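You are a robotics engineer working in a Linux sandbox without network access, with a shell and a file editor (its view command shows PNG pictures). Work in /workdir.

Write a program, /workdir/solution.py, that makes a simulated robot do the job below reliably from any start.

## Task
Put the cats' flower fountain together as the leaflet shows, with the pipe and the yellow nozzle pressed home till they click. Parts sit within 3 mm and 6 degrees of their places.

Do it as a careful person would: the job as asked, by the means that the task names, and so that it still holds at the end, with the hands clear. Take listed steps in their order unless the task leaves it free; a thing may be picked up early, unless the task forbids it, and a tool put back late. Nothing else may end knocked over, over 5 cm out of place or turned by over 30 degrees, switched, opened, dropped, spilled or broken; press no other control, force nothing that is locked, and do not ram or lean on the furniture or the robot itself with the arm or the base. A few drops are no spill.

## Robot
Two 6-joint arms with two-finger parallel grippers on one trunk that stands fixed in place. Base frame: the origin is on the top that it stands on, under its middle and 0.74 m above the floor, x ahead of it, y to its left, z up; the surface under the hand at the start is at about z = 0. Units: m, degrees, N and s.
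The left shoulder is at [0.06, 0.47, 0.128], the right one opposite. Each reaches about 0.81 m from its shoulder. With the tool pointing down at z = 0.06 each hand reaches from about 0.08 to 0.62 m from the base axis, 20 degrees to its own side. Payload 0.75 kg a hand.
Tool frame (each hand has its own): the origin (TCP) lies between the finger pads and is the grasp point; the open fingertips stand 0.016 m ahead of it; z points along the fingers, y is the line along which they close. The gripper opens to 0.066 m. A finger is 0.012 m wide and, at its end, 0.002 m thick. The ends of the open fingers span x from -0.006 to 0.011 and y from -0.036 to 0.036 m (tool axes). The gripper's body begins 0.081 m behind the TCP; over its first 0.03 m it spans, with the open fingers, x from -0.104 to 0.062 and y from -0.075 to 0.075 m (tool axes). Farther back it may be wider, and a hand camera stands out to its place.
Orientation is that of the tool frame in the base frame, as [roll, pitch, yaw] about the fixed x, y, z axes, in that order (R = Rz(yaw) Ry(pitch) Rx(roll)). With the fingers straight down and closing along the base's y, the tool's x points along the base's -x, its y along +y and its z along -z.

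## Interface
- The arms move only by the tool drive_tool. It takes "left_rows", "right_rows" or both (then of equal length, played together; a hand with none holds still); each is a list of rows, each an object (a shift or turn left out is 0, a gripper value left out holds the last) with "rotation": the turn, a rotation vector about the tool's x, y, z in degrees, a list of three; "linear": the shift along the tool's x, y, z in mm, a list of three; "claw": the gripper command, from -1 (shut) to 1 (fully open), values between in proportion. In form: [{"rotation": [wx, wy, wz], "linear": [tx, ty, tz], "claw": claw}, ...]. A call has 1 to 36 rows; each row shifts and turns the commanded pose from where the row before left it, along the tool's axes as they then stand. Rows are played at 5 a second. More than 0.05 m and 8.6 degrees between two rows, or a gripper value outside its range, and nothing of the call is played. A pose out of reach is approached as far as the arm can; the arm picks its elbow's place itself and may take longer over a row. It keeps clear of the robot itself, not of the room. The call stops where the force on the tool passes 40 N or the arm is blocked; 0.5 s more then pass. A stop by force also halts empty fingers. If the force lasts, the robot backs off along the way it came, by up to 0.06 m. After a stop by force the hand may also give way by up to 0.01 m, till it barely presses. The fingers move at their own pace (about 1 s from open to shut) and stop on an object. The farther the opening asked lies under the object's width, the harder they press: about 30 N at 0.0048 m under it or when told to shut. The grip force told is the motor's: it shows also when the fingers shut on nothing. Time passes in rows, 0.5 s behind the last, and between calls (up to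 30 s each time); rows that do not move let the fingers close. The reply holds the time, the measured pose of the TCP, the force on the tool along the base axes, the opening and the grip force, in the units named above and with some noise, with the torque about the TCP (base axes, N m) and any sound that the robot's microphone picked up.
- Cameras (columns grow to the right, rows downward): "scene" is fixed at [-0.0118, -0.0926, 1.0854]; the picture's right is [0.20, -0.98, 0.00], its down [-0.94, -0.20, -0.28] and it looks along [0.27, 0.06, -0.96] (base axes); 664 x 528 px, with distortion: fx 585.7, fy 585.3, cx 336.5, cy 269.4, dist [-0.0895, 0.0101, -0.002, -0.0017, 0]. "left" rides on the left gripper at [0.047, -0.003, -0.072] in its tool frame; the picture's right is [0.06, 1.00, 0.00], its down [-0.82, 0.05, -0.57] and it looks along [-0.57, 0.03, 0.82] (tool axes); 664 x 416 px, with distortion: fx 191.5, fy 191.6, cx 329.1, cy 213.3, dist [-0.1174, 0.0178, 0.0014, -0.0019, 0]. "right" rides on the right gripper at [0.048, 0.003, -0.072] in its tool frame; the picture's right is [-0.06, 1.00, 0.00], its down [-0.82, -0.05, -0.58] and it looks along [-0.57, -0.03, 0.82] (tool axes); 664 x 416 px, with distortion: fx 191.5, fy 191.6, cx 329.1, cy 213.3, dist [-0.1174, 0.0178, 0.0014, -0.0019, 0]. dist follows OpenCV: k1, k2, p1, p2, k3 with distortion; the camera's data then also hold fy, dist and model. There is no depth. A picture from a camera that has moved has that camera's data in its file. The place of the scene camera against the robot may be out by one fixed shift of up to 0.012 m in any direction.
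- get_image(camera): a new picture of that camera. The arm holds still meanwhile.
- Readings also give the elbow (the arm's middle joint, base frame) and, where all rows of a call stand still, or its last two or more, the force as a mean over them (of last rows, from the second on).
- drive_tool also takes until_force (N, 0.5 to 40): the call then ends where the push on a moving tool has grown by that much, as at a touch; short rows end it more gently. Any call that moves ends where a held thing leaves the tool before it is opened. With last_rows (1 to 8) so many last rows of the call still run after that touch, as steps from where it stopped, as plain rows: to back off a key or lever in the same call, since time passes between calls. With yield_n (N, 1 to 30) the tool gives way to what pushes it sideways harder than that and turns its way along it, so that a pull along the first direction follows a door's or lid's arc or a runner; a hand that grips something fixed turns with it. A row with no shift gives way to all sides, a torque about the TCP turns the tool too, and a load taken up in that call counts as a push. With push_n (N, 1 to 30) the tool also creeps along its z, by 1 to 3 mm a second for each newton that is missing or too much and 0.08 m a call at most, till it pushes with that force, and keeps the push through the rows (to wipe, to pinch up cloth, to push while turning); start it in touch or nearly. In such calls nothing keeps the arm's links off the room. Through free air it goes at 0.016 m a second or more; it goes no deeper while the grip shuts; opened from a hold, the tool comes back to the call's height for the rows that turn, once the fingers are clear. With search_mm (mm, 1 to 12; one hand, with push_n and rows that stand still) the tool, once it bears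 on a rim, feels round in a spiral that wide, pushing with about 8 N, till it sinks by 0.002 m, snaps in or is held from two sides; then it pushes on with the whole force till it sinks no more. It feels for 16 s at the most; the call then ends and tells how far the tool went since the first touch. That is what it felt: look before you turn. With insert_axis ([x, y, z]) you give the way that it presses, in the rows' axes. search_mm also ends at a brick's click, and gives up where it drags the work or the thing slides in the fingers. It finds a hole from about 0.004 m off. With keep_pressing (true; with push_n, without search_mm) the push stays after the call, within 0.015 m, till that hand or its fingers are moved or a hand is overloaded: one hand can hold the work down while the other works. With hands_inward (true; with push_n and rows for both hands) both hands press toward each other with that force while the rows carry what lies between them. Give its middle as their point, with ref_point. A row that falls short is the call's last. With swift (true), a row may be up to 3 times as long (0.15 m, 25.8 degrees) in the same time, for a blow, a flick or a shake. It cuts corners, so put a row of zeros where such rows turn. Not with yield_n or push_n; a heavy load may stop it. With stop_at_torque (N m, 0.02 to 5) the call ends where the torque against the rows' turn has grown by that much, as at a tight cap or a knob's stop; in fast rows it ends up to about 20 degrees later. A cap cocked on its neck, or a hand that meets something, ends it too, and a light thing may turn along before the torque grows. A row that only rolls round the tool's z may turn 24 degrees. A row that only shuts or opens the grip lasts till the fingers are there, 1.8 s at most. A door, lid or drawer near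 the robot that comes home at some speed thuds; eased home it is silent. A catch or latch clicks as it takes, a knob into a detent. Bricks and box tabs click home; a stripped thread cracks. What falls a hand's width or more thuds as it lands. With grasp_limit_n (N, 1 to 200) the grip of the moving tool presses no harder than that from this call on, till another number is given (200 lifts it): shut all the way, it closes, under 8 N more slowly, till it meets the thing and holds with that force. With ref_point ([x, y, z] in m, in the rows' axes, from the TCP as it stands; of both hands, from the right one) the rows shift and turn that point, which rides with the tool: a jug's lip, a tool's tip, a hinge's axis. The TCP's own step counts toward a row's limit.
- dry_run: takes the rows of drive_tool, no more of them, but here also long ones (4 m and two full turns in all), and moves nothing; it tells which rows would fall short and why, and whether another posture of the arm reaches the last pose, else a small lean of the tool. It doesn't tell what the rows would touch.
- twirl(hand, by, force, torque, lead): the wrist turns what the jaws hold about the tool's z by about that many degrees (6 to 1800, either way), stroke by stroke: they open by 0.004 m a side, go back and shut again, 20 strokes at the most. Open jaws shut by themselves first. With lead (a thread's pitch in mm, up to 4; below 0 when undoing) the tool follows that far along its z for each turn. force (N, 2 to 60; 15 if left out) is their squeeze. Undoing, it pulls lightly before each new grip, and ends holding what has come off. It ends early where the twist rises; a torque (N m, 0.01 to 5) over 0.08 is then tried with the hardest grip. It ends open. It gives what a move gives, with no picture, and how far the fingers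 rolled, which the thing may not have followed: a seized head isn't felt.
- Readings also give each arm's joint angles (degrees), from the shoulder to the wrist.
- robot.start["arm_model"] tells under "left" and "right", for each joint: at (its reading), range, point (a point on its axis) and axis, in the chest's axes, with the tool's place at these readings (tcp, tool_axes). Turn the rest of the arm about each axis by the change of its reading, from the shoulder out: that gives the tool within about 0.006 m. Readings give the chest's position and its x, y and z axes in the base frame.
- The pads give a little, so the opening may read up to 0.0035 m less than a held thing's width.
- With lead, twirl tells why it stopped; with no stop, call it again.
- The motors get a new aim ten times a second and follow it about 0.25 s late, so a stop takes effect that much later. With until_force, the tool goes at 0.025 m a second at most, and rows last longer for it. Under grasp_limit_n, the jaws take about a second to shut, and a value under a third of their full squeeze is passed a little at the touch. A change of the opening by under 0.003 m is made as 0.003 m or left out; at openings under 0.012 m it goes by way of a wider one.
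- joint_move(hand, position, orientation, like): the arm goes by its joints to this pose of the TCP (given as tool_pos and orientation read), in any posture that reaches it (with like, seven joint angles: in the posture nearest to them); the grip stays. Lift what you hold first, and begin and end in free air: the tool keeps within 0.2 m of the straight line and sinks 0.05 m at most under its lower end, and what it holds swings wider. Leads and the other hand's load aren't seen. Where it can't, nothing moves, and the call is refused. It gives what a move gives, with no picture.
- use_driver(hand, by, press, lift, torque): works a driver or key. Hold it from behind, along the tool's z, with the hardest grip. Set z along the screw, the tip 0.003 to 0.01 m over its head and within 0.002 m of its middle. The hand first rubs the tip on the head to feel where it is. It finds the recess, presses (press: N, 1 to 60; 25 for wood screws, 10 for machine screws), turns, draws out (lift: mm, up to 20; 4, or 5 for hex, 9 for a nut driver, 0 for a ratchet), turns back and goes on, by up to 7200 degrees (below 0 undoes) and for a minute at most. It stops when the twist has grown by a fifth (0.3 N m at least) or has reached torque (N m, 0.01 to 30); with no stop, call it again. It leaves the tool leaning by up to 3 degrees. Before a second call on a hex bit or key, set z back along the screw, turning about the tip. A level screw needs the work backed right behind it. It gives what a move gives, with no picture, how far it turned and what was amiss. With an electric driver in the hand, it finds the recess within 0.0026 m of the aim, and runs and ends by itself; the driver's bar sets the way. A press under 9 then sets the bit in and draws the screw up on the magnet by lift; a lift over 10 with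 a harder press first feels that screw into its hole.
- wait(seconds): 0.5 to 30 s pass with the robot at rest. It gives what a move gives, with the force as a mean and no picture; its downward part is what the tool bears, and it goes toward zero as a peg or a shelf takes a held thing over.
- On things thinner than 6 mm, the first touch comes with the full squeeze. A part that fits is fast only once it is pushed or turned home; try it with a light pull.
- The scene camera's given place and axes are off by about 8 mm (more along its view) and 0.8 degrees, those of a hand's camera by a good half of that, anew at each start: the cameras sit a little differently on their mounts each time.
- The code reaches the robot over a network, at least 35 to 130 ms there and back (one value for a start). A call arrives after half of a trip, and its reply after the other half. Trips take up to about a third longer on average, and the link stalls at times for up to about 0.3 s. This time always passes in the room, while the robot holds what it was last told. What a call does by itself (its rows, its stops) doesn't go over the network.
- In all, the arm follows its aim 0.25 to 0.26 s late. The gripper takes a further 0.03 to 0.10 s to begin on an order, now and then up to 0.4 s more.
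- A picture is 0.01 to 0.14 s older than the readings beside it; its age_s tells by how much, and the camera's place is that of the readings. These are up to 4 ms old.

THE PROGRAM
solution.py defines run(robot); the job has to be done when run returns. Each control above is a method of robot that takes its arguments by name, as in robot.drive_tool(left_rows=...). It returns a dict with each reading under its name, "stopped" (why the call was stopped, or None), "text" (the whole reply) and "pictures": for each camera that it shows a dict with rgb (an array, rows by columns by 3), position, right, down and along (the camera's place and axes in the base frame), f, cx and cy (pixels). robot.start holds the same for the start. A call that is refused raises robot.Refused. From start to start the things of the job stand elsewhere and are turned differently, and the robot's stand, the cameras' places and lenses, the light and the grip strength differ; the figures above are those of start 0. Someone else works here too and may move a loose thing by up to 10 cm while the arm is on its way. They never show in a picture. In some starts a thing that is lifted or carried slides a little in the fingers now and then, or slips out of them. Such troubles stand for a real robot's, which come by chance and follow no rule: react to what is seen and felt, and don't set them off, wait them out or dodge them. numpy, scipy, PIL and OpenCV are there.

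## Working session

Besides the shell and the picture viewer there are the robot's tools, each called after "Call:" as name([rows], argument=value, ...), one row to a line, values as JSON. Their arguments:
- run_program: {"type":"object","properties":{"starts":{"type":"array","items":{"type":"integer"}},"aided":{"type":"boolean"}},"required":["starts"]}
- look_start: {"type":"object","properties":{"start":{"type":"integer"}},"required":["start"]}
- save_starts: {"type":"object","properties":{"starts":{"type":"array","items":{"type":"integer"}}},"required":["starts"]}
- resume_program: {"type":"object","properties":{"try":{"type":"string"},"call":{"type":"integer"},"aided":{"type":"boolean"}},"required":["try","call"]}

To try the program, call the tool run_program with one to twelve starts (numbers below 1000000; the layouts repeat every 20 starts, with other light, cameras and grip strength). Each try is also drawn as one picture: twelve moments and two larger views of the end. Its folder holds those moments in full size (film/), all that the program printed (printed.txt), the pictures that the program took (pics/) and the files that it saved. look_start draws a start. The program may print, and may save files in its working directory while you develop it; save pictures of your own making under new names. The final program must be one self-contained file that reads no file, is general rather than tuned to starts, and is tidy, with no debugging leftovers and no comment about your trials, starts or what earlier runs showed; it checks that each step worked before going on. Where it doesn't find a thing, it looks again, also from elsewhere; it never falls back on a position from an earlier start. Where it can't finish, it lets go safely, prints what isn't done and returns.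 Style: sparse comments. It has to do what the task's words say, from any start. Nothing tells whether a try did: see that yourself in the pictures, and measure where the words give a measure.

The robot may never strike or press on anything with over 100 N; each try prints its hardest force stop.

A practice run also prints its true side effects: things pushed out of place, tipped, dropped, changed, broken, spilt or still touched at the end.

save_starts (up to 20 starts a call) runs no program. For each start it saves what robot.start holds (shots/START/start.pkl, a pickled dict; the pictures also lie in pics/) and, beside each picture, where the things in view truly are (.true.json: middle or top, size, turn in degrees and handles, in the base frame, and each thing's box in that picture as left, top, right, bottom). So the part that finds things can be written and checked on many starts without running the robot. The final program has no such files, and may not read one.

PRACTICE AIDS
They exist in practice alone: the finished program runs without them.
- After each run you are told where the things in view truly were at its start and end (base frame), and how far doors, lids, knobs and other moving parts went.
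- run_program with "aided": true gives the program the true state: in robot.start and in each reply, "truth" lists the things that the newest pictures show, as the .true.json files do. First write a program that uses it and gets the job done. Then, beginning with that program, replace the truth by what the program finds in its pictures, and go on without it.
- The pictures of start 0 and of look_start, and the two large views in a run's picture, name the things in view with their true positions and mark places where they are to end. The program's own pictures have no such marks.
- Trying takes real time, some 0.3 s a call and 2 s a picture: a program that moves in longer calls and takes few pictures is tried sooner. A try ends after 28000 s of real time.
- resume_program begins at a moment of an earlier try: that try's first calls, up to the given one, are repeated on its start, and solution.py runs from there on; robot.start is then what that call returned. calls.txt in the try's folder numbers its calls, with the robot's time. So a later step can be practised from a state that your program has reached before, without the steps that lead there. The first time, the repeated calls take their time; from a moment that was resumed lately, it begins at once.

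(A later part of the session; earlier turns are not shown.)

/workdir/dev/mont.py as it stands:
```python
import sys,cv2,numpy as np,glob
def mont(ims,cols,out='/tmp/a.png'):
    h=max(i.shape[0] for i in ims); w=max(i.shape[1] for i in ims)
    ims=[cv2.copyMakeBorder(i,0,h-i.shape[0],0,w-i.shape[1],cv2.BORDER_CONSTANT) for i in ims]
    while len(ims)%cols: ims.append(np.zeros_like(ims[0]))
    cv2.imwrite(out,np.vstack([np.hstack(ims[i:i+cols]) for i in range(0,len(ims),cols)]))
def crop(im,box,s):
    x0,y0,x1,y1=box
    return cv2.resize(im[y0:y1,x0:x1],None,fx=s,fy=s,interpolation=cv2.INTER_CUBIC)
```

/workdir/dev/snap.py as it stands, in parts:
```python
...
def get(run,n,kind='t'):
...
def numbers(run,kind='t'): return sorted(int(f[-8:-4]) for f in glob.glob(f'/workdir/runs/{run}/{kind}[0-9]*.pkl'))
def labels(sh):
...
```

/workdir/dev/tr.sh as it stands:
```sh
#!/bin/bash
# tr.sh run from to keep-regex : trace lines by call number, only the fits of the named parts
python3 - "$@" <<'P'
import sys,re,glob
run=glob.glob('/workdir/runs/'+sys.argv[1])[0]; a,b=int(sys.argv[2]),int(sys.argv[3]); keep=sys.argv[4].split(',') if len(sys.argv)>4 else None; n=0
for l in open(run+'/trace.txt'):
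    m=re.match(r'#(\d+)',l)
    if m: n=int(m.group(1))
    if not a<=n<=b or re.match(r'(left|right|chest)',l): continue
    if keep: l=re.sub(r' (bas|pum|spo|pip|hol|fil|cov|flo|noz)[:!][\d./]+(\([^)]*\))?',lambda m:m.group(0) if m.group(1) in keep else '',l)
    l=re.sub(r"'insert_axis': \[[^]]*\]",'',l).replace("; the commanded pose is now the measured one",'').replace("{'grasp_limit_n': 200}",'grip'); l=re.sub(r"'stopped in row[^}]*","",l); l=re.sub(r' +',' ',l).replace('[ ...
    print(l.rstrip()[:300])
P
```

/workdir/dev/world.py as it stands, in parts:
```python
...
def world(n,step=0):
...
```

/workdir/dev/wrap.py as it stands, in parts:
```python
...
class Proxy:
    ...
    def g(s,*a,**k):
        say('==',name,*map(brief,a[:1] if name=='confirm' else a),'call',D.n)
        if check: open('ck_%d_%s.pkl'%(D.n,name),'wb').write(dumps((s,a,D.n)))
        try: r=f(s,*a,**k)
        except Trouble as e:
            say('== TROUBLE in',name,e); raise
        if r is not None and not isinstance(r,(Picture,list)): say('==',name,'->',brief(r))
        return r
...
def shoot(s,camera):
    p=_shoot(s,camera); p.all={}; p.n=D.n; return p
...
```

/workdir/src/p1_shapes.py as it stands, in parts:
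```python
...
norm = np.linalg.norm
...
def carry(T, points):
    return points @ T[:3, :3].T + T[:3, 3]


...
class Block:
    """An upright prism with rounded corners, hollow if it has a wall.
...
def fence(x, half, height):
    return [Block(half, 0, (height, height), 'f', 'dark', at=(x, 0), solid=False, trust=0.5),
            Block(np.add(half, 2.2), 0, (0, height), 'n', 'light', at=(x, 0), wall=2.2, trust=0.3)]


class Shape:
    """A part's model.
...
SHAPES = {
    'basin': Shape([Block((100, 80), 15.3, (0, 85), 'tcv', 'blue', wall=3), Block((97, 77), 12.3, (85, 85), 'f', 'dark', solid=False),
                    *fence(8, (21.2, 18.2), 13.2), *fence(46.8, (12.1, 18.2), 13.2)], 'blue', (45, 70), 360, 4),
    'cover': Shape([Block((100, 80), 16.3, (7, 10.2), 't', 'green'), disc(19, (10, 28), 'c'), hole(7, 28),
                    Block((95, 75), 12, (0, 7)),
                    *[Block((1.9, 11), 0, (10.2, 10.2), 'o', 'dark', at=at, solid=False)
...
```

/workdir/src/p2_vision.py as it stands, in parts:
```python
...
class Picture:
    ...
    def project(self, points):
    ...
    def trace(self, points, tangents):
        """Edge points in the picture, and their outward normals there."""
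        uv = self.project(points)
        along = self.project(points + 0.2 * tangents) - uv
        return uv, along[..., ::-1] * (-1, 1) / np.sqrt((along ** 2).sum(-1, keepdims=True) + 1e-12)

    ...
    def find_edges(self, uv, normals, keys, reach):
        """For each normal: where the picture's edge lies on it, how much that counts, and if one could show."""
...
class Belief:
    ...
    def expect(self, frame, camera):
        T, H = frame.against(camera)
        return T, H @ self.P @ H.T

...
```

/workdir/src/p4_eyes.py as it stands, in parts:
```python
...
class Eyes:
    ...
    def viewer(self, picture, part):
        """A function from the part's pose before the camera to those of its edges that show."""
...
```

```bash
cd /workdir && dev/tr.sh 022_start144 198 262 hol,pip,bas | cut -c1-200
```

```text
#198 LEFT bas:0.86/218/0.9(7.0 1.4 -0.5 y0.1 t0/0) pip:0.68/89/1.1(6.2 1.4 -0.0 y0.0 t0/0) hol:0.57/71/2.0
== seated pipe [pic,pic] call 198
== seated -> True
== advance -> True
== advance holder call 198
== fetch holder call 198
== plan holder [331.0 -108.6 54.0]/88 call 198
#199 t365.8 l 22 [267.9 439.6 233.2] F [2.9 -1.9 2.6] w26.1
#200 t367.1 r 3 [220.1 -245.6 172.1] F [0.3 1.3 -6.3] w48.2
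#201 t371.0 r 16 [416.7 -383.9 173.3] F [-8.2 -0.8 -3.3] w48.2
#202 t372.4 r 3 grip [416.8 -384.7 173.0] F [-7.5 -1.4 -2.7] w41.3
#203 RIGHT bas:0.62/58/3.3(7.0 1.4 -0.5 y0.0 t0/0) pip:0.86/48/0.5(6.3 1.2 -0.2 y0.0 t0/0) hol:0.98/194/0.7(6.4 0.6 -0.0 y0.4 t0/0)
#204 t375.7 r 11 [412.1 -382.6 79.8] F [0.9 -1.5 3.1] w41.3
#205 RIGHT hol:0.99/160/2.2(6.4 0.6 -0.1 y0.4 t0/0)
#206 t377.6 r 5 [412.8 -386.1 45.9] F [-0.2 0.9 2.4] w41.3
#207 RIGHT hol:0.97/139/1.3(6.4 0.6 -0.1 y0.4 t0/0)
#208 t379.4 r 5 [412.6 -385.4 35.2] F [1.1 -0.9 4.1] w41.3
#209 RIGHT hol:0.97/128/0.8(6.4 0.6 -0.1 y0.4 t0/0)
#210 RIGHT hol:0.97/128/0.5(6.4 0.6 -0.1 y0.4 t0/0)
#211 t381.2 r 3 grip [412.5 -385.8 34.7] F [-0.5 -1.3 4.7] w25.7
#212 t383.4 r 8 [413.2 -385.4 58.1] F [1.8 -0.5 -6.8] w25.7
#213 RIGHT hol:0.97/117/0.5(6.1 0.5 0.4 y0.3 t0/0)
#214 t386.3 r 9 [412.5 -387.7 179.3] F [-0.1 1.6 -5.7] w25.7
== plan holder [331.0 -108.6 54.0]/88 call 214
== put holder right call 214
#215 t392.3 l 19 [270.6 2.9 225.2] F [-2.6 6.4 -1.6] w26.1
#216 LEFT bas:0.70/304/4.0(6.9 1.4 -0.5 y0.0 t0/0) pip:0.72/88/0.8(6.3 1.2 -0.1 y0.0 t0/0) hol!0.40/56/2.2
#217 t396.5 r 14 [324.5 -108.2 183.7] F [-5.7 -9.8 -5.7] w25.7
#218 RIGHT hol:0.83/118/1.2*0.63(5.8 1.4 0.0 y-0.0 t1/1)
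#219 LEFT bas:0.56/165/1.2(6.9 1.4 -0.5 y0.0 t0/0) hol:0.67/137/1.5
#220 t399.6 r 3 [329.1 -108.9 183.3] F [-7.5 -9.2 -5.0] w25.7
#221 RIGHT hol:0.84/118/0.4(6.4 1.3 0.6 y-0.5 t0/0)
#222 LEFT bas:0.58/170/1.4(6.9 1.4 -0.5 y0.0 t0/0) hol:0.69/140/1.0
#223 t402.3 r 4 [327.0 -109.4 172.9] F [3.8 4.7 1.0] w25.7
#224 RIGHT hol:0.84/118/0.3(6.6 2.0 0.2 y-0.1 t0/0)
#225 LEFT bas:0.57/158/1.6(6.9 1.4 -0.5 y0.0 t0/0) hol:0.67/142/0.8
== align holder right 83.5 call 225
#226 t405.7 r 8 [327.8 -110.5 167.5] F [-3.5 -3.8 -0.9] w25.7
 miss [0.9 -1.7 -3.1]
#227 t408.0 r 8 [327.0 -108.9 169.3] F [1.9 3.7 2.5] w25.7
 miss [0.4 0.2 -1.3]
== insert holder right [right,left] 0 call 227
#228 t409.6 r 5 [326.2 -108.3 165.6] F [3.3 2.0 2.1] w25.7
#229 t411.2 r 5 [326.8 -107.8 164.5] F [-0.7 1.7 2.7] w25.7
#230 t413.1 r 6 [326.8 -108.9 161.0] F [1.2 3.0 2.0] w25.7
#231 t415.1 r 7 [328.1 -108.0 156.3] F [0.1 1.6 2.6] w25.7
#232 t417.3 r 8 [326.5 -108.6 147.5] F [-3.4 -4.0 -1.1] w25.7
#233 t419.2 r 6 [327.1 -108.0 142.8] F [4.2 6.1 1.7] w25.7
#234 t421.4 r 7 [327.2 -107.9 138.0] F [1.6 0.6 2.3] w25.7
#235 t423.6 r 8 [327.7 -108.0 131.7] F [0.8 1.1 2.1] w25.7
#236 t425.9 r 8 [327.4 -107.9 126.3] F [0.6 1.0 3.0] w25.7
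#237 t427.3 r 4 [326.9 -108.6 126.1] F [-2.4 -2.6 -2.2] w25.7
#238 RIGHT bas:0.97/31/1.1(6.9 1.4 -0.5 y0.0 t0/0) pip:0.64/31/2.0(5.5 1.3 -0.0 y0.0 t0/0) hol:0.91/108/0.4(6.6 1.7 0.6 y-0.2 t0/0)
#239 LEFT bas:0.76/130/2.9*0.47(11.2 -1.6 0.1 y0.4 t1/0) hol:0.90/137/2.0
#240 t431.1 r 9 [331.5 -110.6 122.5] F [0.2 1.9 2.7] w25.7
#241 t433.5 r 9 [331.9 -110.5 117.6] F [2.4 3.9 5.9] w25.7
#242 t436.1 r 10 [330.9 -109.6 116.2] F [0.8 3.5 13.4] w25.7
#243 RIGHT bas:0.55/125/3.7(10.7 -0.5 -0.1 y0.1 t1/0) pip!0.39/39/4.8(6.3 -1.2 -0.6 y0.0 t1/3) hol:0.96/103/0.7*0.96(6.1 2.0 0.9 y0.1 t2/3)
#244 LEFT bas:0.76/139/1.1(9.7 -0.5 -0.1 y0.2 t1/0) hol:0.90/109/0.9
== insert -> False
#245 t442.3 r 22 [331.0 -110.2 172.3] F [0.9 2.1 -6.5] w25.7
#246 RIGHT hol:0.86/122/0.7(5.9 1.6 1.0 y0.4 t2/2)
#247 LEFT bas:0.62/157/1.5(9.8 -0.5 -0.0 y0.2 t1/0) hol:0.63/142/1.0
== align holder right 83.5 call 247
#248 t445.9 r 8 [331.7 -112.7 171.0] F [0.3 2.4 1.7] w25.7
 miss [0.5 -0.0 0.3]
== insert holder right [right,left] 1 call 248
#249 t447.5 r 5 [330.8 -112.4 168.3] F [-0.1 -1.3 0.2] w25.7
#250 t449.2 r 5 [331.1 -112.2 167.8] F [6.2 7.0 1.9] w25.7
#251 t451.0 r 6 [331.7 -111.7 167.0] F [4.7 4.3 10.9] w25.7
== insert -> False
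#252 t452.6 r 5 [332.1 -111.4 174.7] F [-1.1 -2.2 -6.4] w25.7
#253 RIGHT hol:0.84/118/1.4(6.1 1.4 0.9 y-0.4 t1/1)
#254 LEFT bas:0.59/160/0.9(9.8 -0.5 -0.1 y0.2 t1/0) hol:0.64/144/1.1
== align holder right 83.5 call 254
#255 t456.1 r 8 [332.7 -112.8 171.2] F [0.9 2.4 1.5] w25.7
 miss [0.3 -0.2 0.4]
== insert holder right [right,left] 2 call 255
#256 t457.8 r 5 [332.1 -112.5 168.2] F [3.1 4.8 0.6] w25.7
#257 t459.4 r 5 [332.3 -112.0 167.5] F [6.5 6.8 4.9] w25.7
#258 t461.2 r 6 [332.6 -111.9 167.5] F [2.3 2.8 9.5] w25.7
== insert -> False
#259 t462.7 r 4 [332.2 -111.4 173.3] F [-1.3 0.5 -5.8] w25.7
#260 RIGHT hol:0.85/118/0.1(6.4 1.2 1.2 y0.0 t0/0)
#261 LEFT bas:0.60/162/0.8(9.8 -0.5 -0.1 y0.2 t1/0) hol:0.66/142/0.4
== align holder right 83.5 call 261
#262 t466.2 r 8 [331.2 -113.2 171.8] F [-0.2 -0.5 1.0] w25.7
 miss [1.4 -0.6 1.1]
```

```bash
cd /workdir && python3 - <<'E'
import cv2,numpy as np
a=[cv2.imread('runs/022_start144/o%04d.jpg'%n) for n in (216,225,239)]
a=[x[60:520,200:850] for x in a]
cv2.imwrite('/tmp/a.png',np.hstack(a))
E
cat dev/crop.py
```

```text
# crop.py run:n:part[:halfmm] ...   raw crops around a part
from snap import *
ims=[]
for spec in sys.argv[1:]:
    run,n,name,*h=spec.split(':'); run=[os.path.basename(r) for r in glob.glob('/workdir/runs/'+run.replace('_','_start'))][0]
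    e,cam,_=get(run,int(n),'t' if numbers(run,'t') else 's'); p=e.shoot(cam); part=[q for q in e.parts if q.name==name][0]
    T=e.belief.expect(part,cam)[0]; uv=p.project(carry(T,part.shape.hull)); c=(uv.min(0)+uv.max(0))/2; S=400; s=S/2/max((uv.max(0)-uv.min(0)).max()/2*(float(h[0]) if h else 1.3)+6,18)
    M=np.array([[s,0,S/2-s*c[0]],[0,s,S/2-s*c[1]]]); im=cv2.warpAffine(np.ascontiguousarray(e.robot.rep['pictures'][cam.name]['rgb'][...,::-1]),M,(S,S),flags=cv2.INTER_CUBIC)
    cv2.putText(im,spec,(4,14),0,.5,(0,0,255),1); ims.append(im)
mont(ims,4)
```

View /tmp/a.png

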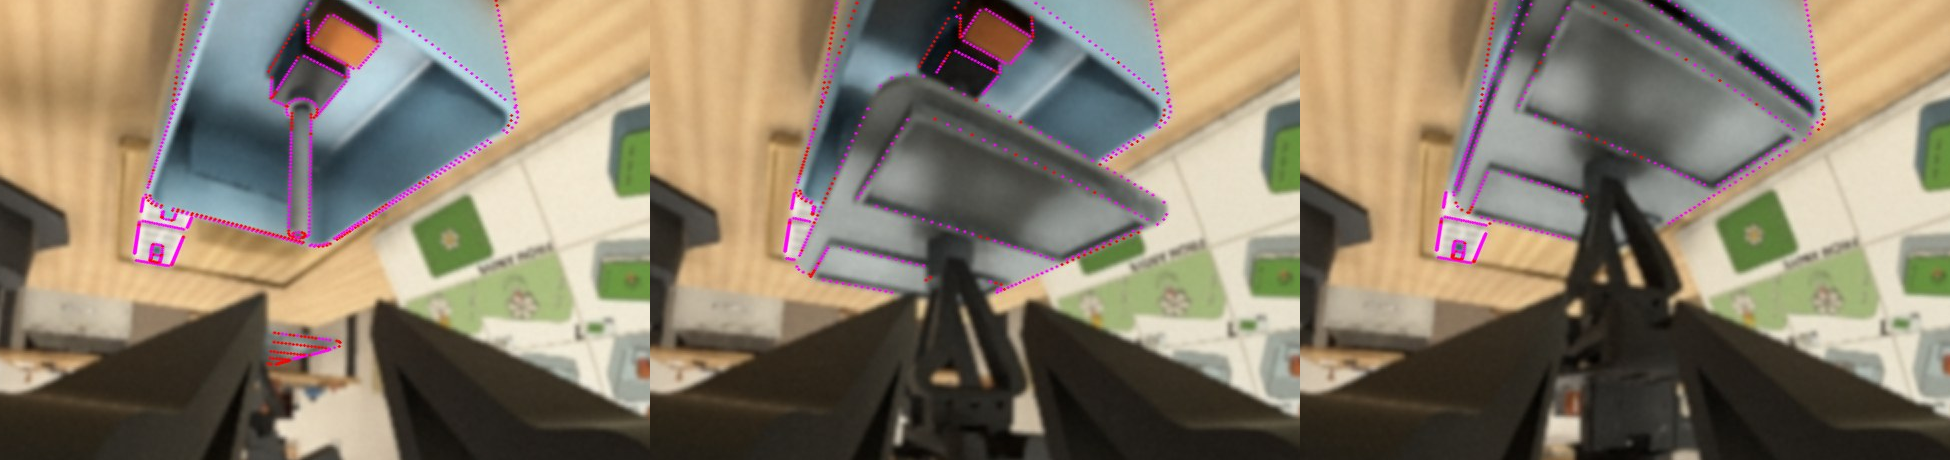

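```bash
cd /workdir && for s in 146 148 149 151; do echo ---- $s; awk '/== put holder/{f=1} f{print} /== insert -> /{if(f){exit}}' runs/022_start$s/trace.txt | grep -v "^   miss" | sed -E 's/ (pum|spo|fil|cov|flo|noz)[:!][0-9./*]+(\([^)]*\))?//g' | tail -n 12 | cut -c1-190; done; echo; grep -c "bas:[0-9./]*\*" runs/02[12]_*/trace.txt
```

```text
---- 146
#187 t309.5 r 6  [ 291.3   58.2  135.1] F [ 0.1  3.4  2.4] w25.6  
#188 t311.5 r 7  [ 292.0   57.8  131.0] F [-1.4 -3.8  1.2] w25.6  
#189 t313.8 r 8  [ 291.7   57.2  123.6] F [-1.7 -1.1  0.7] w25.6  
#190 t315.8 r 7  [ 292.8   59.8  124.3] F [-1.0 -0.4  0.6] w25.6  
#191 RIGHT pip!0.47/28/3.4(4.4 2.9 -1.1 y0.0 t0/2) hol:0.90/73/0.4(3.9 3.5 1.3 y0.2 t1/1)
#192 LEFT bas:0.63/137/1.5(6.8 6.1 -0.5 y0.4 t0/0) hol!0.66/149/5.0
#193 t319.2 r 8  [ 292.3   58.1  121.7] F [-3.0 -6.2 -1.6] w25.6  
#194 t321.6 r 9  [ 292.3   57.5  114.6] F [ -5.5 -12.0   0.0] w25.6  
#195 t323.8 r 8  [ 291.7   58.0  112.7] F [ 3.0  5.8  9.6] w25.6  
#196 RIGHT bas:0.61/40/1.2(6.8 6.1 -0.5 y0.4 t0/0) pip!0.52/36/0.6(4.4 4.9 -0.1 y0.0 t0/1) hol:0.92/74/3.0(4.5 3.2 0.6 y0.5 t1/1)
#197 LEFT bas:0.78/144/1.9(6.8 6.1 -0.5 y0.4 t0/0) hol!0.69/146/5.4
== insert -> False
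---- 148
#261 t457.1 r 9  [372.2 -29.7 118.1] F [-5.9 -3.7  0.2] w26.4  
#262 t459.3 r 8  [372.1 -29.5 114.8] F [-2.6  1.7  3.7] w26.4  
#263 t461.9 r 10  [372.2 -29.4 108.0] F [-3.4  1.0  2.6] w26.4  
#264 t464.5 r 10  [372.7 -29.4 102.1] F [-3.5 -1.6  2.9] w26.4  
#265 t467.1 r 10  [372.8 -28.6  97.1] F [-1.3  1.4  3.5] w26.4  
#266 t469.5 r 9  [372.9 -29.2  91.7] F [-1.1  1.1  3.3] w26.4  
#267 t471.5 r 7  [372.8 -28.9  90.5] F [ 0.7  5.1  2.4] w26.4  
#268 t473.7 r 8  [372.9 -29.4  87.5] F [-1.4  1.0  5.2] w26.4  
#269 t475.9 r 8  [373.2 -29.2  86.1] F [ 1.4  3.2  9.7] w26.4  
#270 RIGHT bas!0.24/44/3.0(7.2 4.5 -0.3 y0.3 t0/0) pip!0.19/60/0.3(6.2 5.8 0.1 y0.0 t0/0) hol:0.86/61/2.6(2.4 8.2 -0.3 y0.3 t0/0)
#271 LEFT bas:0.62/179/3.0(6.8 5.4 -0.7 y0.1 t1/0) hol:0.76/67/2.3
== insert -> True
---- 149
#248 t438.9 r 7  [289.9 -40.0 139.6] F [-2.5 -5.7 -1.7] w26.1  
#249 t440.9 r 7  [290.3 -39.5 133.5] F [ 2.1  3.4  1.9] w26.1  
#250 t442.9 r 7  [290.2 -39.2 128.7] F [ 1.8  2.2  2.0] w26.1  
#251 RIGHT pip!0.56/30/1.1(-9.6 -3.3 -0.5 y0.0 t0/0) hol:0.92/82/1.0(-9.9 -1.7 -0.1 y-0.4 t0/0)
#252 LEFT bas:0.59/133/2.2(-10.9 -2.7 -0.6 y-0.5 t0/0) hol:0.66/170/1.6
#253 t446.2 r 7  [290.6 -39.3 123.8] F [ 1.1  1.6  2.6] w26.1  
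#254 t448.4 r 8  [291.4 -38.4 119.7] F [-0.2 -1.2  2.6] w25.9  
#255 t450.8 r 9  [290.4 -39.0 115.5] F [-2.2 -1.7  5.5] w25.9  
#256 t453.4 r 10  [289.9 -39.1 114.7] F [  0.9   2.2  14.3] w25.9  
#257 RIGHT bas:0.62/116/4.6(-10.9 -2.7 -0.8 y-0.4 t0/0) pip!0.46/42/3.7(-10.6 -4.4 -0.6 y0.0 t0/0) hol:0.86/99/1.1*0.43(-10.0 -2.3 -0.5 y-0.9 t5/5)
#258 LEFT bas:0.65/199/1.3(-10.9 -2.8 -0.8 y-0.4 t0/0) hol:0.61/127/2.0
== insert -> False
---- 151
#227 t384.3 r 7  [ 379.3 -117.4  131.2] F [-0.9 -0.7  1.5] w25.7  
#228 t386.2 r 7  [ 379.1 -117.3  126.5] F [ 1.6  1.1  2.0] w25.7  
#229 t388.4 r 8  [ 378.9 -117.6  120.4] F [ 2.3  1.3  2.3] w25.7  
#230 t389.8 r 4  [ 379.4 -117.1  120.4] F [-4.9 -5.1 -1.6] w25.7  
#231 RIGHT pip:0.82/31/1.3(-3.1 6.0 0.2 y0.0 t1/0) hol:0.85/79/1.8(-3.9 6.7 0.5 y0.5 t0/0)
#232 LEFT bas:0.66/138/2.1(-3.2 6.3 -0.5 y0.7 t0/0) hol:0.75/134/2.8
#233 t392.8 r 7  [ 379.6 -119.0  114.2] F [ 1.9  1.9  3.2] w25.7  
#234 t394.8 r 7  [ 379.9 -118.4  112.0] F [-0.9 -0.8  4.4] w25.7  
#235 t397.3 r 10  [ 379.9 -118.0  108.6] F [-0.2  1.5  7.2] w25.9  
#236 RIGHT bas:0.67/133/2.8(-3.2 6.2 -0.5 y0.7 t0/0) pip:0.64/41/1.7(-2.9 7.0 0.3 y0.0 t1/0) hol:0.82/85/1.4*0.47(-3.0 6.3 0.9 y0.6 t4/4)
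#237 LEFT bas:0.48/188/3.0(-3.2 6.2 -0.5 y0.7 t0/0) hol:0.87/84/1.1
== insert -> False

runs/021_start127/trace.txt:0
runs/021_start128/trace.txt:0
runs/021_start129/trace.txt:0
runs/021_start130/trace.txt:0
runs/021_start131/trace.txt:0
runs/021_start132/trace.txt:0
runs/021_start135/trace.txt:0
runs/021_start136/trace.txt:0
runs/021_start138/trace.txt:0
runs/021_start139/trace.txt:2
runs/021_start140/trace.txt:0
runs/021_start141/trace.txt:0
runs/022_start144/trace.txt:2
runs/022_start145/trace.txt:1
runs/022_start146/trace.txt:0
runs/022_start147/trace.txt:0
runs/022_start148/trace.txt:6
runs/022_start149/trace.txt:2
runs/022_start150/trace.txt:0
runs/022_start151/trace.txt:0
```

```bash
cd /workdir && dev/tr.sh 022_start148 236 312 hol,pip,bas | grep -v "^#[0-9]* t\|^ miss" | cut -c1-200
```

```text
#236 RIGHT hol:0.77/102/0.7(5.7 7.8 0.2 y0.1 t0/0)
== plan holder [373.9 -20.7 54.0]/-1 call 237
== put holder right call 237
#239 LEFT bas:0.61/298/3.6(2.0 8.2 -0.5 y0.1 t0/0) pip:0.77/90/2.0(1.9 8.9 0.1 y0.0 t0/0)
#241 RIGHT hol:0.78/103/0.7(1.5 8.9 0.0 y0.8 t1/1)
#242 LEFT bas:0.45/190/2.5(2.0 8.2 -0.5 y0.1 t0/0) pip:0.90/30/0.8(2.0 8.9 0.1 y0.0 t0/0) hol:0.79/119/1.7
#244 RIGHT hol:0.77/103/0.4(2.3 8.8 0.1 y0.5 t0/0)
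#245 LEFT bas!0.43/186/3.2(2.0 8.2 -0.5 y0.1 t0/0) pip:0.89/28/0.5(2.0 8.9 0.1 y0.0 t0/0) hol:0.83/121/1.5
#247 RIGHT hol:0.75/103/0.4(2.6 8.0 0.5 y0.3 t0/0)
#248 LEFT bas!0.37/171/3.9(2.0 8.2 -0.5 y0.1 t0/0) hol:0.83/137/0.8
== align holder right 83.5 call 248
== insert holder right [right,left] 0 call 249
#259 RIGHT pip:0.71/31/1.9(2.0 8.8 -0.1 y0.0 t0/0) hol:0.69/93/1.0(2.2 8.7 0.4 y0.1 t0/1)
#260 LEFT bas:0.78/128/1.8*0.35(7.2 4.5 -0.3 y0.3 t0/0) hol:0.81/134/1.2(2.2 8.9 0.2 y0.1 t0/0)
#270 RIGHT bas!0.24/44/3.0(7.2 4.5 -0.3 y0.3 t0/0) pip!0.19/60/0.3(6.2 5.8 0.1 y0.0 t0/0) hol:0.86/61/2.6(2.4 8.2 -0.3 y0.3 t0/0)
#271 LEFT bas:0.62/179/3.0(6.8 5.4 -0.7 y0.1 t1/0) hol:0.76/67/2.3
== insert -> True
== release right basin call 271
#275 RIGHT bas!0.57/118/8.9(6.8 5.4 -0.8 y0.1 t1/0) pip!0.21/61/3.5(5.8 6.4 -0.3 y0.0 t1/0) hol:0.82/97/1.5(2.3 8.4 -0.5 y0.2 t1/0)
#277 RIGHT bas!0.42/191/2.5(6.8 5.4 -0.8 y0.1 t1/0) pip!0.87/63/7.1(5.9 6.4 -0.4 y0.0 t1/0) hol:0.75/153/1.9(2.4 8.4 -0.6 y0.2 t0/0)
== seated holder [pic,pic] call 277
#280 RIGHT bas!0.49/287/6.1(6.8 5.4 -0.8 y0.1 t1/0) pip!0.01/60/0.2(5.9 6.3 -0.4 y0.0 t1/0) hol:0.65/152/1.3(2.6 8.2 -0.7 y0.2 t0/0)
#282 RIGHT bas!0.40/271/6.0(6.9 5.4 -0.7 y0.1 t1/0) pip!0.01/60/0.1(5.9 6.3 -0.4 y0.0 t1/0) hol:0.78/126/3.0(2.7 8.1 -0.7 y0.2 t0/0)
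== seated -> False
== advance -> False
== advance holder call 282
== fetch holder call 282
== plan holder [378.9 -23.7 53.8]/-1 call 282
#285 RIGHT bas!0.43/248/3.2(6.9 5.4 -0.8 y0.1 t1/0) pip!0.39/60/6.3(6.0 6.2 -0.4 y0.0 t1/0) hol:0.80/155/2.2(2.7 8.0 -0.8 y0.2 t0/0)
#287 RIGHT bas!0.59/188/5.9(6.9 5.4 -0.8 y0.1 t1/0) pip!0.14/59/2.0(5.9 6.2 -0.4 y0.0 t1/0) hol:0.69/112/1.7(2.6 8.1 -0.8 y0.2 t0/0)
#289 RIGHT bas!0.52/129/5.8(6.9 5.4 -0.8 y0.1 t1/0) pip!0.22/60/2.8(5.9 6.3 -0.4 y0.0 t1/0) hol:0.69/77/1.8(2.5 8.1 -0.8 y0.3 t0/0)
#291 RIGHT bas!0.56/111/5.6(6.9 5.4 -0.8 y0.1 t1/0) pip!0.22/60/2.6(5.9 6.3 -0.4 y0.0 t1/0) hol:0.76/63/1.4(2.5 8.1 -0.8 y0.3 t0/0)
#292 RIGHT bas!0.36/111/4.7(6.9 5.4 -0.8 y0.1 t1/0) pip!0.21/62/3.3(5.9 6.2 -0.4 y0.0 t1/0) hol:0.76/62/1.2(2.5 8.1 -0.8 y0.3 t0/0)
#295 RIGHT bas:0.52/118/4.3(6.2 6.6 -0.7 y0.1 t1/0) pip!0.16/44/2.0(5.5 7.4 -0.4 y0.0 t1/0) hol:0.73/56/1.2(2.4 7.5 0.1 y1.1 t1/1)
== plan holder [378.2 -22.6 53.8]/-1 call 296
== put holder right call 296
#298 LEFT bas:0.60/172/3.4*0.35(3.9 5.1 -1.2 y-0.0 t2/0) hol:0.72/125/1.7
#299 RIGHT hol:0.81/107/1.3(2.0 7.3 0.4 y0.6 t1/1)
#300 LEFT bas:0.59/173/4.0(3.8 5.0 -1.4 y0.4 t2/0) hol:0.69/125/1.0
#302 RIGHT hol:0.82/107/0.3(1.9 8.0 0.5 y0.3 t1/1)
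#303 LEFT bas:0.62/162/2.3(3.7 4.9 -1.5 y0.6 t2/0) hol:0.75/132/0.7
#305 RIGHT hol:0.85/107/0.2(2.2 7.9 0.5 y0.9 t0/0)
#306 LEFT bas:0.59/158/1.9(3.6 4.8 -1.7 y0.6 t2/0) hol:0.65/132/0.6
== align holder right 83.5 call 306
== insert holder right [right,left] 0 call 308
== insert -> False
```

```bash
cd /workdir && for r in runs/02[012]_*; do echo -n "$(basename $r | sed 's/_start/:/'):$(grep -c '== insert holder' $r/trace.txt)/$(grep -c '== insert cover' $r/trace.txt) "; done; echo; cat dev/snap.py
```

```text
020:0:0/0 021:127:3/1 021:128:1/1 021:129:1/1 021:130:1/1 021:131:1/2 021:132:1/1 021:135:1/2 021:136:1/1 021:138:1/1 021:139:1/1 021:140:1/1 021:141:1/1 022:144:7/1 022:145:1/1 022:146:4/1 022:147:1/1 022:148:14/1 022:149:2/1 022:150:1/1 022:151:2/1 
from lib import *
import zlib,io,os
class Mock:
    def get_image(s,camera): return s.rep
def loads(f,robot=None):
    class U(pickle.Unpickler):
        def persistent_load(s,i): return robot if i[0]=='robot' else globals()[i[1]] if i[0]=='cls' else SHAPES[i[1]]
    b=open(f,'rb').read()
    return U(io.BytesIO(b if 'ck_' in f else zlib.decompress(b))).load()
LOG={}; PICS={}
def get(run,n,kind='t'):
    run=run if run[0]=='/' else '/workdir/runs/'+run
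    if run not in LOG:
        LOG[run]=pickle.load(open(run+'/log.pkl','rb'))
        fs=sorted((f for f in glob.glob(run+'/pics/*.png') if '/000_' not in f),key=lambda f:int(os.path.basename(f).split('_')[0]))
        PICS[run]=dict(zip([i+1 for i,l in enumerate(LOG[run]) if l[0]=='get_image'],fs))
    r=Mock(); e,cam,extra=loads(f'{run}/{kind}{n:04d}.pkl',r); log=LOG[run]
    k,kw,rep=log[n-1] if not isinstance(log,dict) else log[n]
    shot=dict(rep['pictures'][cam.name]); shot['rgb']=cv2.imread(PICS[run][n])[...,::-1]
    r.rep={'pictures':{cam.name:shot}}; e.truth=rep.get('truth',[])
    return e,cam,extra
def numbers(run,kind='t'): return sorted(int(f[-8:-4]) for f in glob.glob(f'/workdir/runs/{run}/{kind}[0-9]*.pkl'))
def labels(sh):
    lab={}
    for bi,bl in enumerate(sh.blocks):
        ks=bl.kinds
        for k in ks:
            bl.kinds=k
            for r_ in bl.edges(sh.pitch): lab[r_[:13].round(2).tobytes()]='%d%s'%(bi,k)
        bl.kinds=ks
    return lab
```

```bash
cd /workdir/dev && export OMP_NUM_THREADS=1 && cat lib.py | head -30 && cat > z1.py <<'E'
from snap import *
ims=[]
for spec in sys.argv[1:]:
    run,n=spec.split(':'); run=run.replace('_','_start')
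    e,cam,_=get(run,int(n),'s'); p=e.shoot(cam); part=e.parts[0]
    T=e.belief.expect(part,cam)[0]; ed=e.viewer(p,part)(T); uv=p.project(carry(T,ed[:,:3])); c=(uv.min(0)+uv.max(0))/2; S=900; s=4.4
    M=np.array([[s,0,S/2-s*c[0]],[0,s,300-s*c[1]]]); im=cv2.warpAffine(np.ascontiguousarray(e.robot.rep['pictures'][cam.name]['rgb'][...,::-1]),M,(S,600),flags=cv2.INTER_CUBIC)
    for u,k in zip(uv,ed[:,12]): cv2.circle(im,tuple(((u*s+M[:,2])*16).astype(int)),18,{0:(255,0,255),8:(0,0,255),10:(0,255,0)}.get(int(k),(0,255,255)),-1,cv2.LINE_AA,4)
    ims.append(im)
cv2.imwrite('/tmp/a.png',np.vstack([np.hstack(ims[i:i+2]) for i in range(0,len(ims),2)]))
E
python3 z1.py 022_148:239 022_148:260 022_144:216 022_144:239
```

```text
import glob,pickle,json,sys,time
for f in sorted(glob.glob('/workdir/src/p[1-9]*.py')): exec(compile(open(f).read(),f,'exec'))
from mont import *
np.set_printoptions(precision=2,suppress=True,linewidth=220,floatmode='fixed',sign=' ')
NAMES={'fountain basin':'basin','fountain pump':'pump','intake sponge':'sponge','filter holder':'holder','carbon filter':'filter','fountain cover':'cover','fountain flower':'flower','riser pipe':'pipe','yellow nozzle':'nozzle','flower fountain tray':'tray'}
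def truth_list(things): return [(NAMES[t['name']],shift(t['centre'][0]*1000,t['centre'][1]*1000,t['foot_top_z'][0]*1000)@turn(Z,t['yaw'])) for t in things if t['name'] in NAMES]
def truth_of(i):
    tr={}
    for c in ('scene','left','right'):
        for t in json.load(open(f'/workdir/shots/{i}/pics/000_{c}.true.json'))['things']: tr[t['name'],tuple(t['centre'])]=t
    return truth_list(tr.values())
def miss(part,tl):
    c=[T for n,T in tl if n==part.name]
    if not c: return None
    W=part.world; T=min(c,key=lambda T:norm(T[:3,3]-W[:3,3]))
    return np.r_[W[:3,3]-T[:3,3],wrap(yaw_of(W)-yaw_of(T),part.shape.period) if part.shape.period else 0]
def overlay(pic,fits,scale=2,box=None):
    im=cv2.resize(pic.rgb[...,::-1].clip(0,255).astype(np.uint8),None,fx=scale,fy=scale,interpolation=cv2.INTER_CUBIC)
    for f in fits:
        if f is None or not f.count: continue
        for u,m in zip(pic.project(carry(f.pose,f.edges[:,:3])),f.met): cv2.circle(im,tuple((((u+.5)*scale-.5)*16).astype(int)),14,(255,0,255) if m>.3 else (0,0,255),-1,cv2.LINE_AA,4)
    return im if box is None else im[box[1]*scale:box[3]*scale,box[0]*scale:box[2]*scale]
```

View /tmp/a.png

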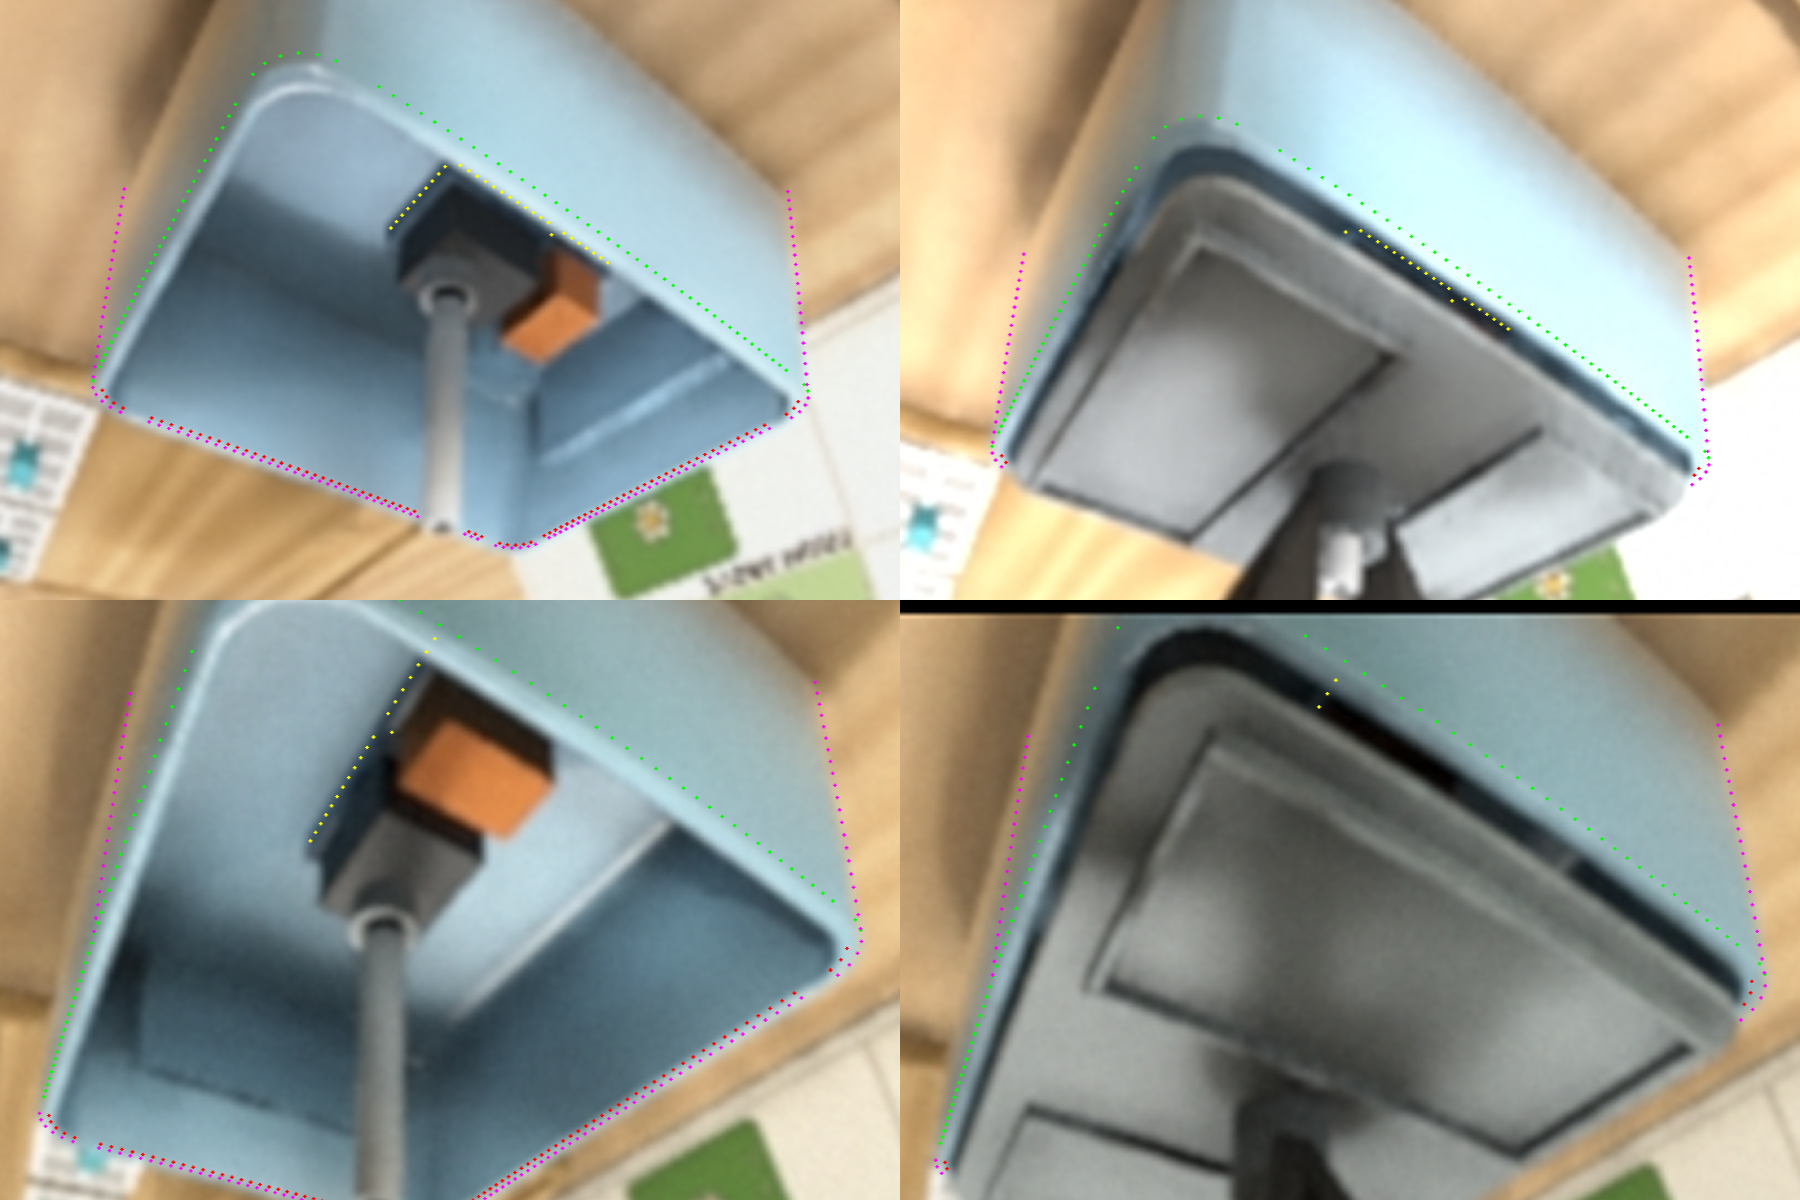

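```bash
cd /workdir/dev && export OMP_NUM_THREADS=1 && cat > z2.py <<'E'
from snap import *
import collections
F=[*fence(8, (21.2, 18.2), 13.2), *fence(46.8, (12.1, 18.2), 13.2)]
B=[Block((100, 80), 15.3, (0, 85), 'tcv', 'blue', wall=3), Block((97, 77), 12.3, (85, 85), 'fn', 'dark', solid=False),*F]
sh=Shape(B,'blue',(45,70),360,4); sh.blocks=B; sh.pitch=4; lab=labels(sh); SHAPES['basin']=sh
st=collections.defaultdict(list)
for run in sorted(os.path.basename(r) for r in glob.glob('/workdir/runs/'+sys.argv[1])):
    if run[-3:] in('139','144','148','145','149'): continue
    for n in numbers(run,'s')[::int(sys.argv[2])]:
        e,cam,_=get(run,n,'s'); part=e.parts[0]
        if not part.known or not cam.arm or norm(cam.world[:3,3]-part.middle)>380: continue
        ph='cover' if e.parts[7].state=='seated' else 'holder' if e.parts[4].state=='seated' else 'holdin' if e.parts[4].state=='held' else 'open'
        p=e.shoot(cam); T,C=e.belief.expect(part,cam)
        if np.sqrt(np.diag(C)[:2].max())>1.5: continue
        ed=e.viewer(p,part)(T)
        if len(ed)<40: continue
        P=carry(T,ed[:,:3]); uv,nr=p.trace(P,ed[:,3:6]@T[:3,:3].T); off,w,lit=p.find_edges(uv,nr,ed[:,12],4)
        view='top' if norm((cam.world[:3,3]-part.middle)[:2])<110 else 'side'
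        for r,o,ww,l,d in zip(ed,off,w,lit,norm(P,axis=1)):
            k=lab[r[:13].round(2).tobytes()]
            if k[0] in '01': st[ph,view,k].append((o,ww,o*d/191))
for k in sorted(st):
    a=np.array(st[k]); g=a[:,1]>0.4; near=g&(abs(a[:,0])<1.2)
    print(k,len(a),'found %.2f near %.2f inward>1.2px %.2f out %.2f  med px %.2f mm %.2f'%(g.mean(),near.mean(),(g&(a[:,0]<-1.2)).mean(),(g&(a[:,0]>1.2)).mean(),np.median(a[g,0]) if g.any() else 0,np.median(a[g,2]) if g.any() else 0))
E
time python3 z2.py '02[12]_*' 2
```

```text
('cover', 'side', '0c') 15 found 0.93 near 0.47 inward>1.2px 0.47 out 0.00  med px -1.18 mm -1.01
('cover', 'side', '0t') 1 found 0.00 near 0.00 inward>1.2px 0.00 out 0.00  med px 0.00 mm 0.00
('cover', 'side', '0v') 223 found 0.95 near 0.56 inward>1.2px 0.38 out 0.01  med px -0.77 mm -1.07
('cover', 'side', '1f') 1 found 0.00 near 0.00 inward>1.2px 0.00 out 0.00  med px 0.00 mm 0.00
('cover', 'side', '1n') 8 found 0.88 near 0.62 inward>1.2px 0.25 out 0.00  med px 0.04 mm 0.03
('holder', 'side', '0c') 4252 found 0.98 near 0.81 inward>1.2px 0.16 out 0.02  med px -0.35 mm -0.45
('holder', 'side', '0t') 2291 found 0.98 near 0.78 inward>1.2px 0.14 out 0.06  med px -0.00 mm -0.00
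('holder', 'side', '0v') 2547 found 0.91 near 0.68 inward>1.2px 0.16 out 0.06  med px 0.02 mm 0.02
('holder', 'side', '1f') 2186 found 0.93 near 0.71 inward>1.2px 0.19 out 0.03  med px -0.59 mm -0.93
('holder', 'side', '1n') 3969 found 0.95 near 0.40 inward>1.2px 0.53 out 0.01  med px -1.30 mm -1.71
('holder', 'top', '0c') 608 found 0.99 near 0.49 inward>1.2px 0.17 out 0.33  med px 0.59 mm 0.44
('holder', 'top', '0t') 4979 found 1.00 near 0.83 inward>1.2px 0.07 out 0.10  med px 0.23 mm 0.18
('holder', 'top', '0v') 840 found 1.00 near 0.88 inward>1.2px 0.07 out 0.05  med px 0.31 mm 0.29
('holder', 'top', '1f') 4640 found 0.97 near 0.62 inward>1.2px 0.30 out 0.06  med px -0.67 mm -0.59
('holder', 'top', '1n') 929 found 0.90 near 0.18 inward>1.2px 0.59 out 0.13  med px -1.91 mm -1.01
('holdin', 'side', '0c') 2700 found 0.90 near 0.60 inward>1.2px 0.27 out 0.02  med px -0.31 mm -0.42
('holdin', 'side', '0t') 1585 found 0.89 near 0.69 inward>1.2px 0.15 out 0.05  med px 0.04 mm 0.06
('holdin', 'side', '0v') 1412 found 0.87 near 0.74 inward>1.2px 0.12 out 0.01  med px -0.11 mm -0.19
('holdin', 'side', '1f') 1449 found 0.78 near 0.66 inward>1.2px 0.08 out 0.04  med px -0.18 mm -0.28
('holdin', 'side', '1n') 2662 found 0.86 near 0.30 inward>1.2px 0.55 out 0.01  med px -1.43 mm -1.91
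('holdin', 'top', '0t') 471 found 0.94 near 0.59 inward>1.2px 0.16 out 0.20  med px 0.24 mm 0.17
('holdin', 'top', '1f') 463 found 0.76 near 0.43 inward>1.2px 0.15 out 0.17  med px -0.28 mm -0.16
('open', 'side', '0c') 3497 found 0.93 near 0.61 inward>1.2px 0.29 out 0.03  med px -0.40 mm -0.46
('open', 'side', '0t') 4173 found 0.98 near 0.73 inward>1.2px 0.11 out 0.13  med px -0.06 mm -0.10
('open', 'side', '0v') 1939 found 0.89 near 0.72 inward>1.2px 0.14 out 0.02  med px -0.20 mm -0.27
('open', 'side', '1f') 4107 found 0.85 near 0.70 inward>1.2px 0.09 out 0.06  med px -0.13 mm -0.21
('open', 'side', '1n') 3447 found 0.88 near 0.43 inward>1.2px 0.45 out 0.00  med px -1.24 mm -1.38
('open', 'top', '0c') 177 found 0.74 near 0.39 inward>1.2px 0.21 out 0.14  med px -0.76 mm -0.57
('open', 'top', '0t') 10010 found 0.98 near 0.75 inward>1.2px 0.07 out 0.16  med px 0.18 mm 0.16
('open', 'top', '0v') 140 found 0.85 near 0.24 inward>1.2px 0.12 out 0.49  med px 1.38 mm 0.97
('open', 'top', '1f') 10092 found 0.95 near 0.66 inward>1.2px 0.22 out 0.08  med px -0.52 mm -0.45
('open', 'top', '1n') 264 found 0.69 near 0.44 inward>1.2px 0.22 out 0.03  med px -0.59 mm -0.24
real	0m24.092s
user	0m21.910s
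sys	0m0.991s
```

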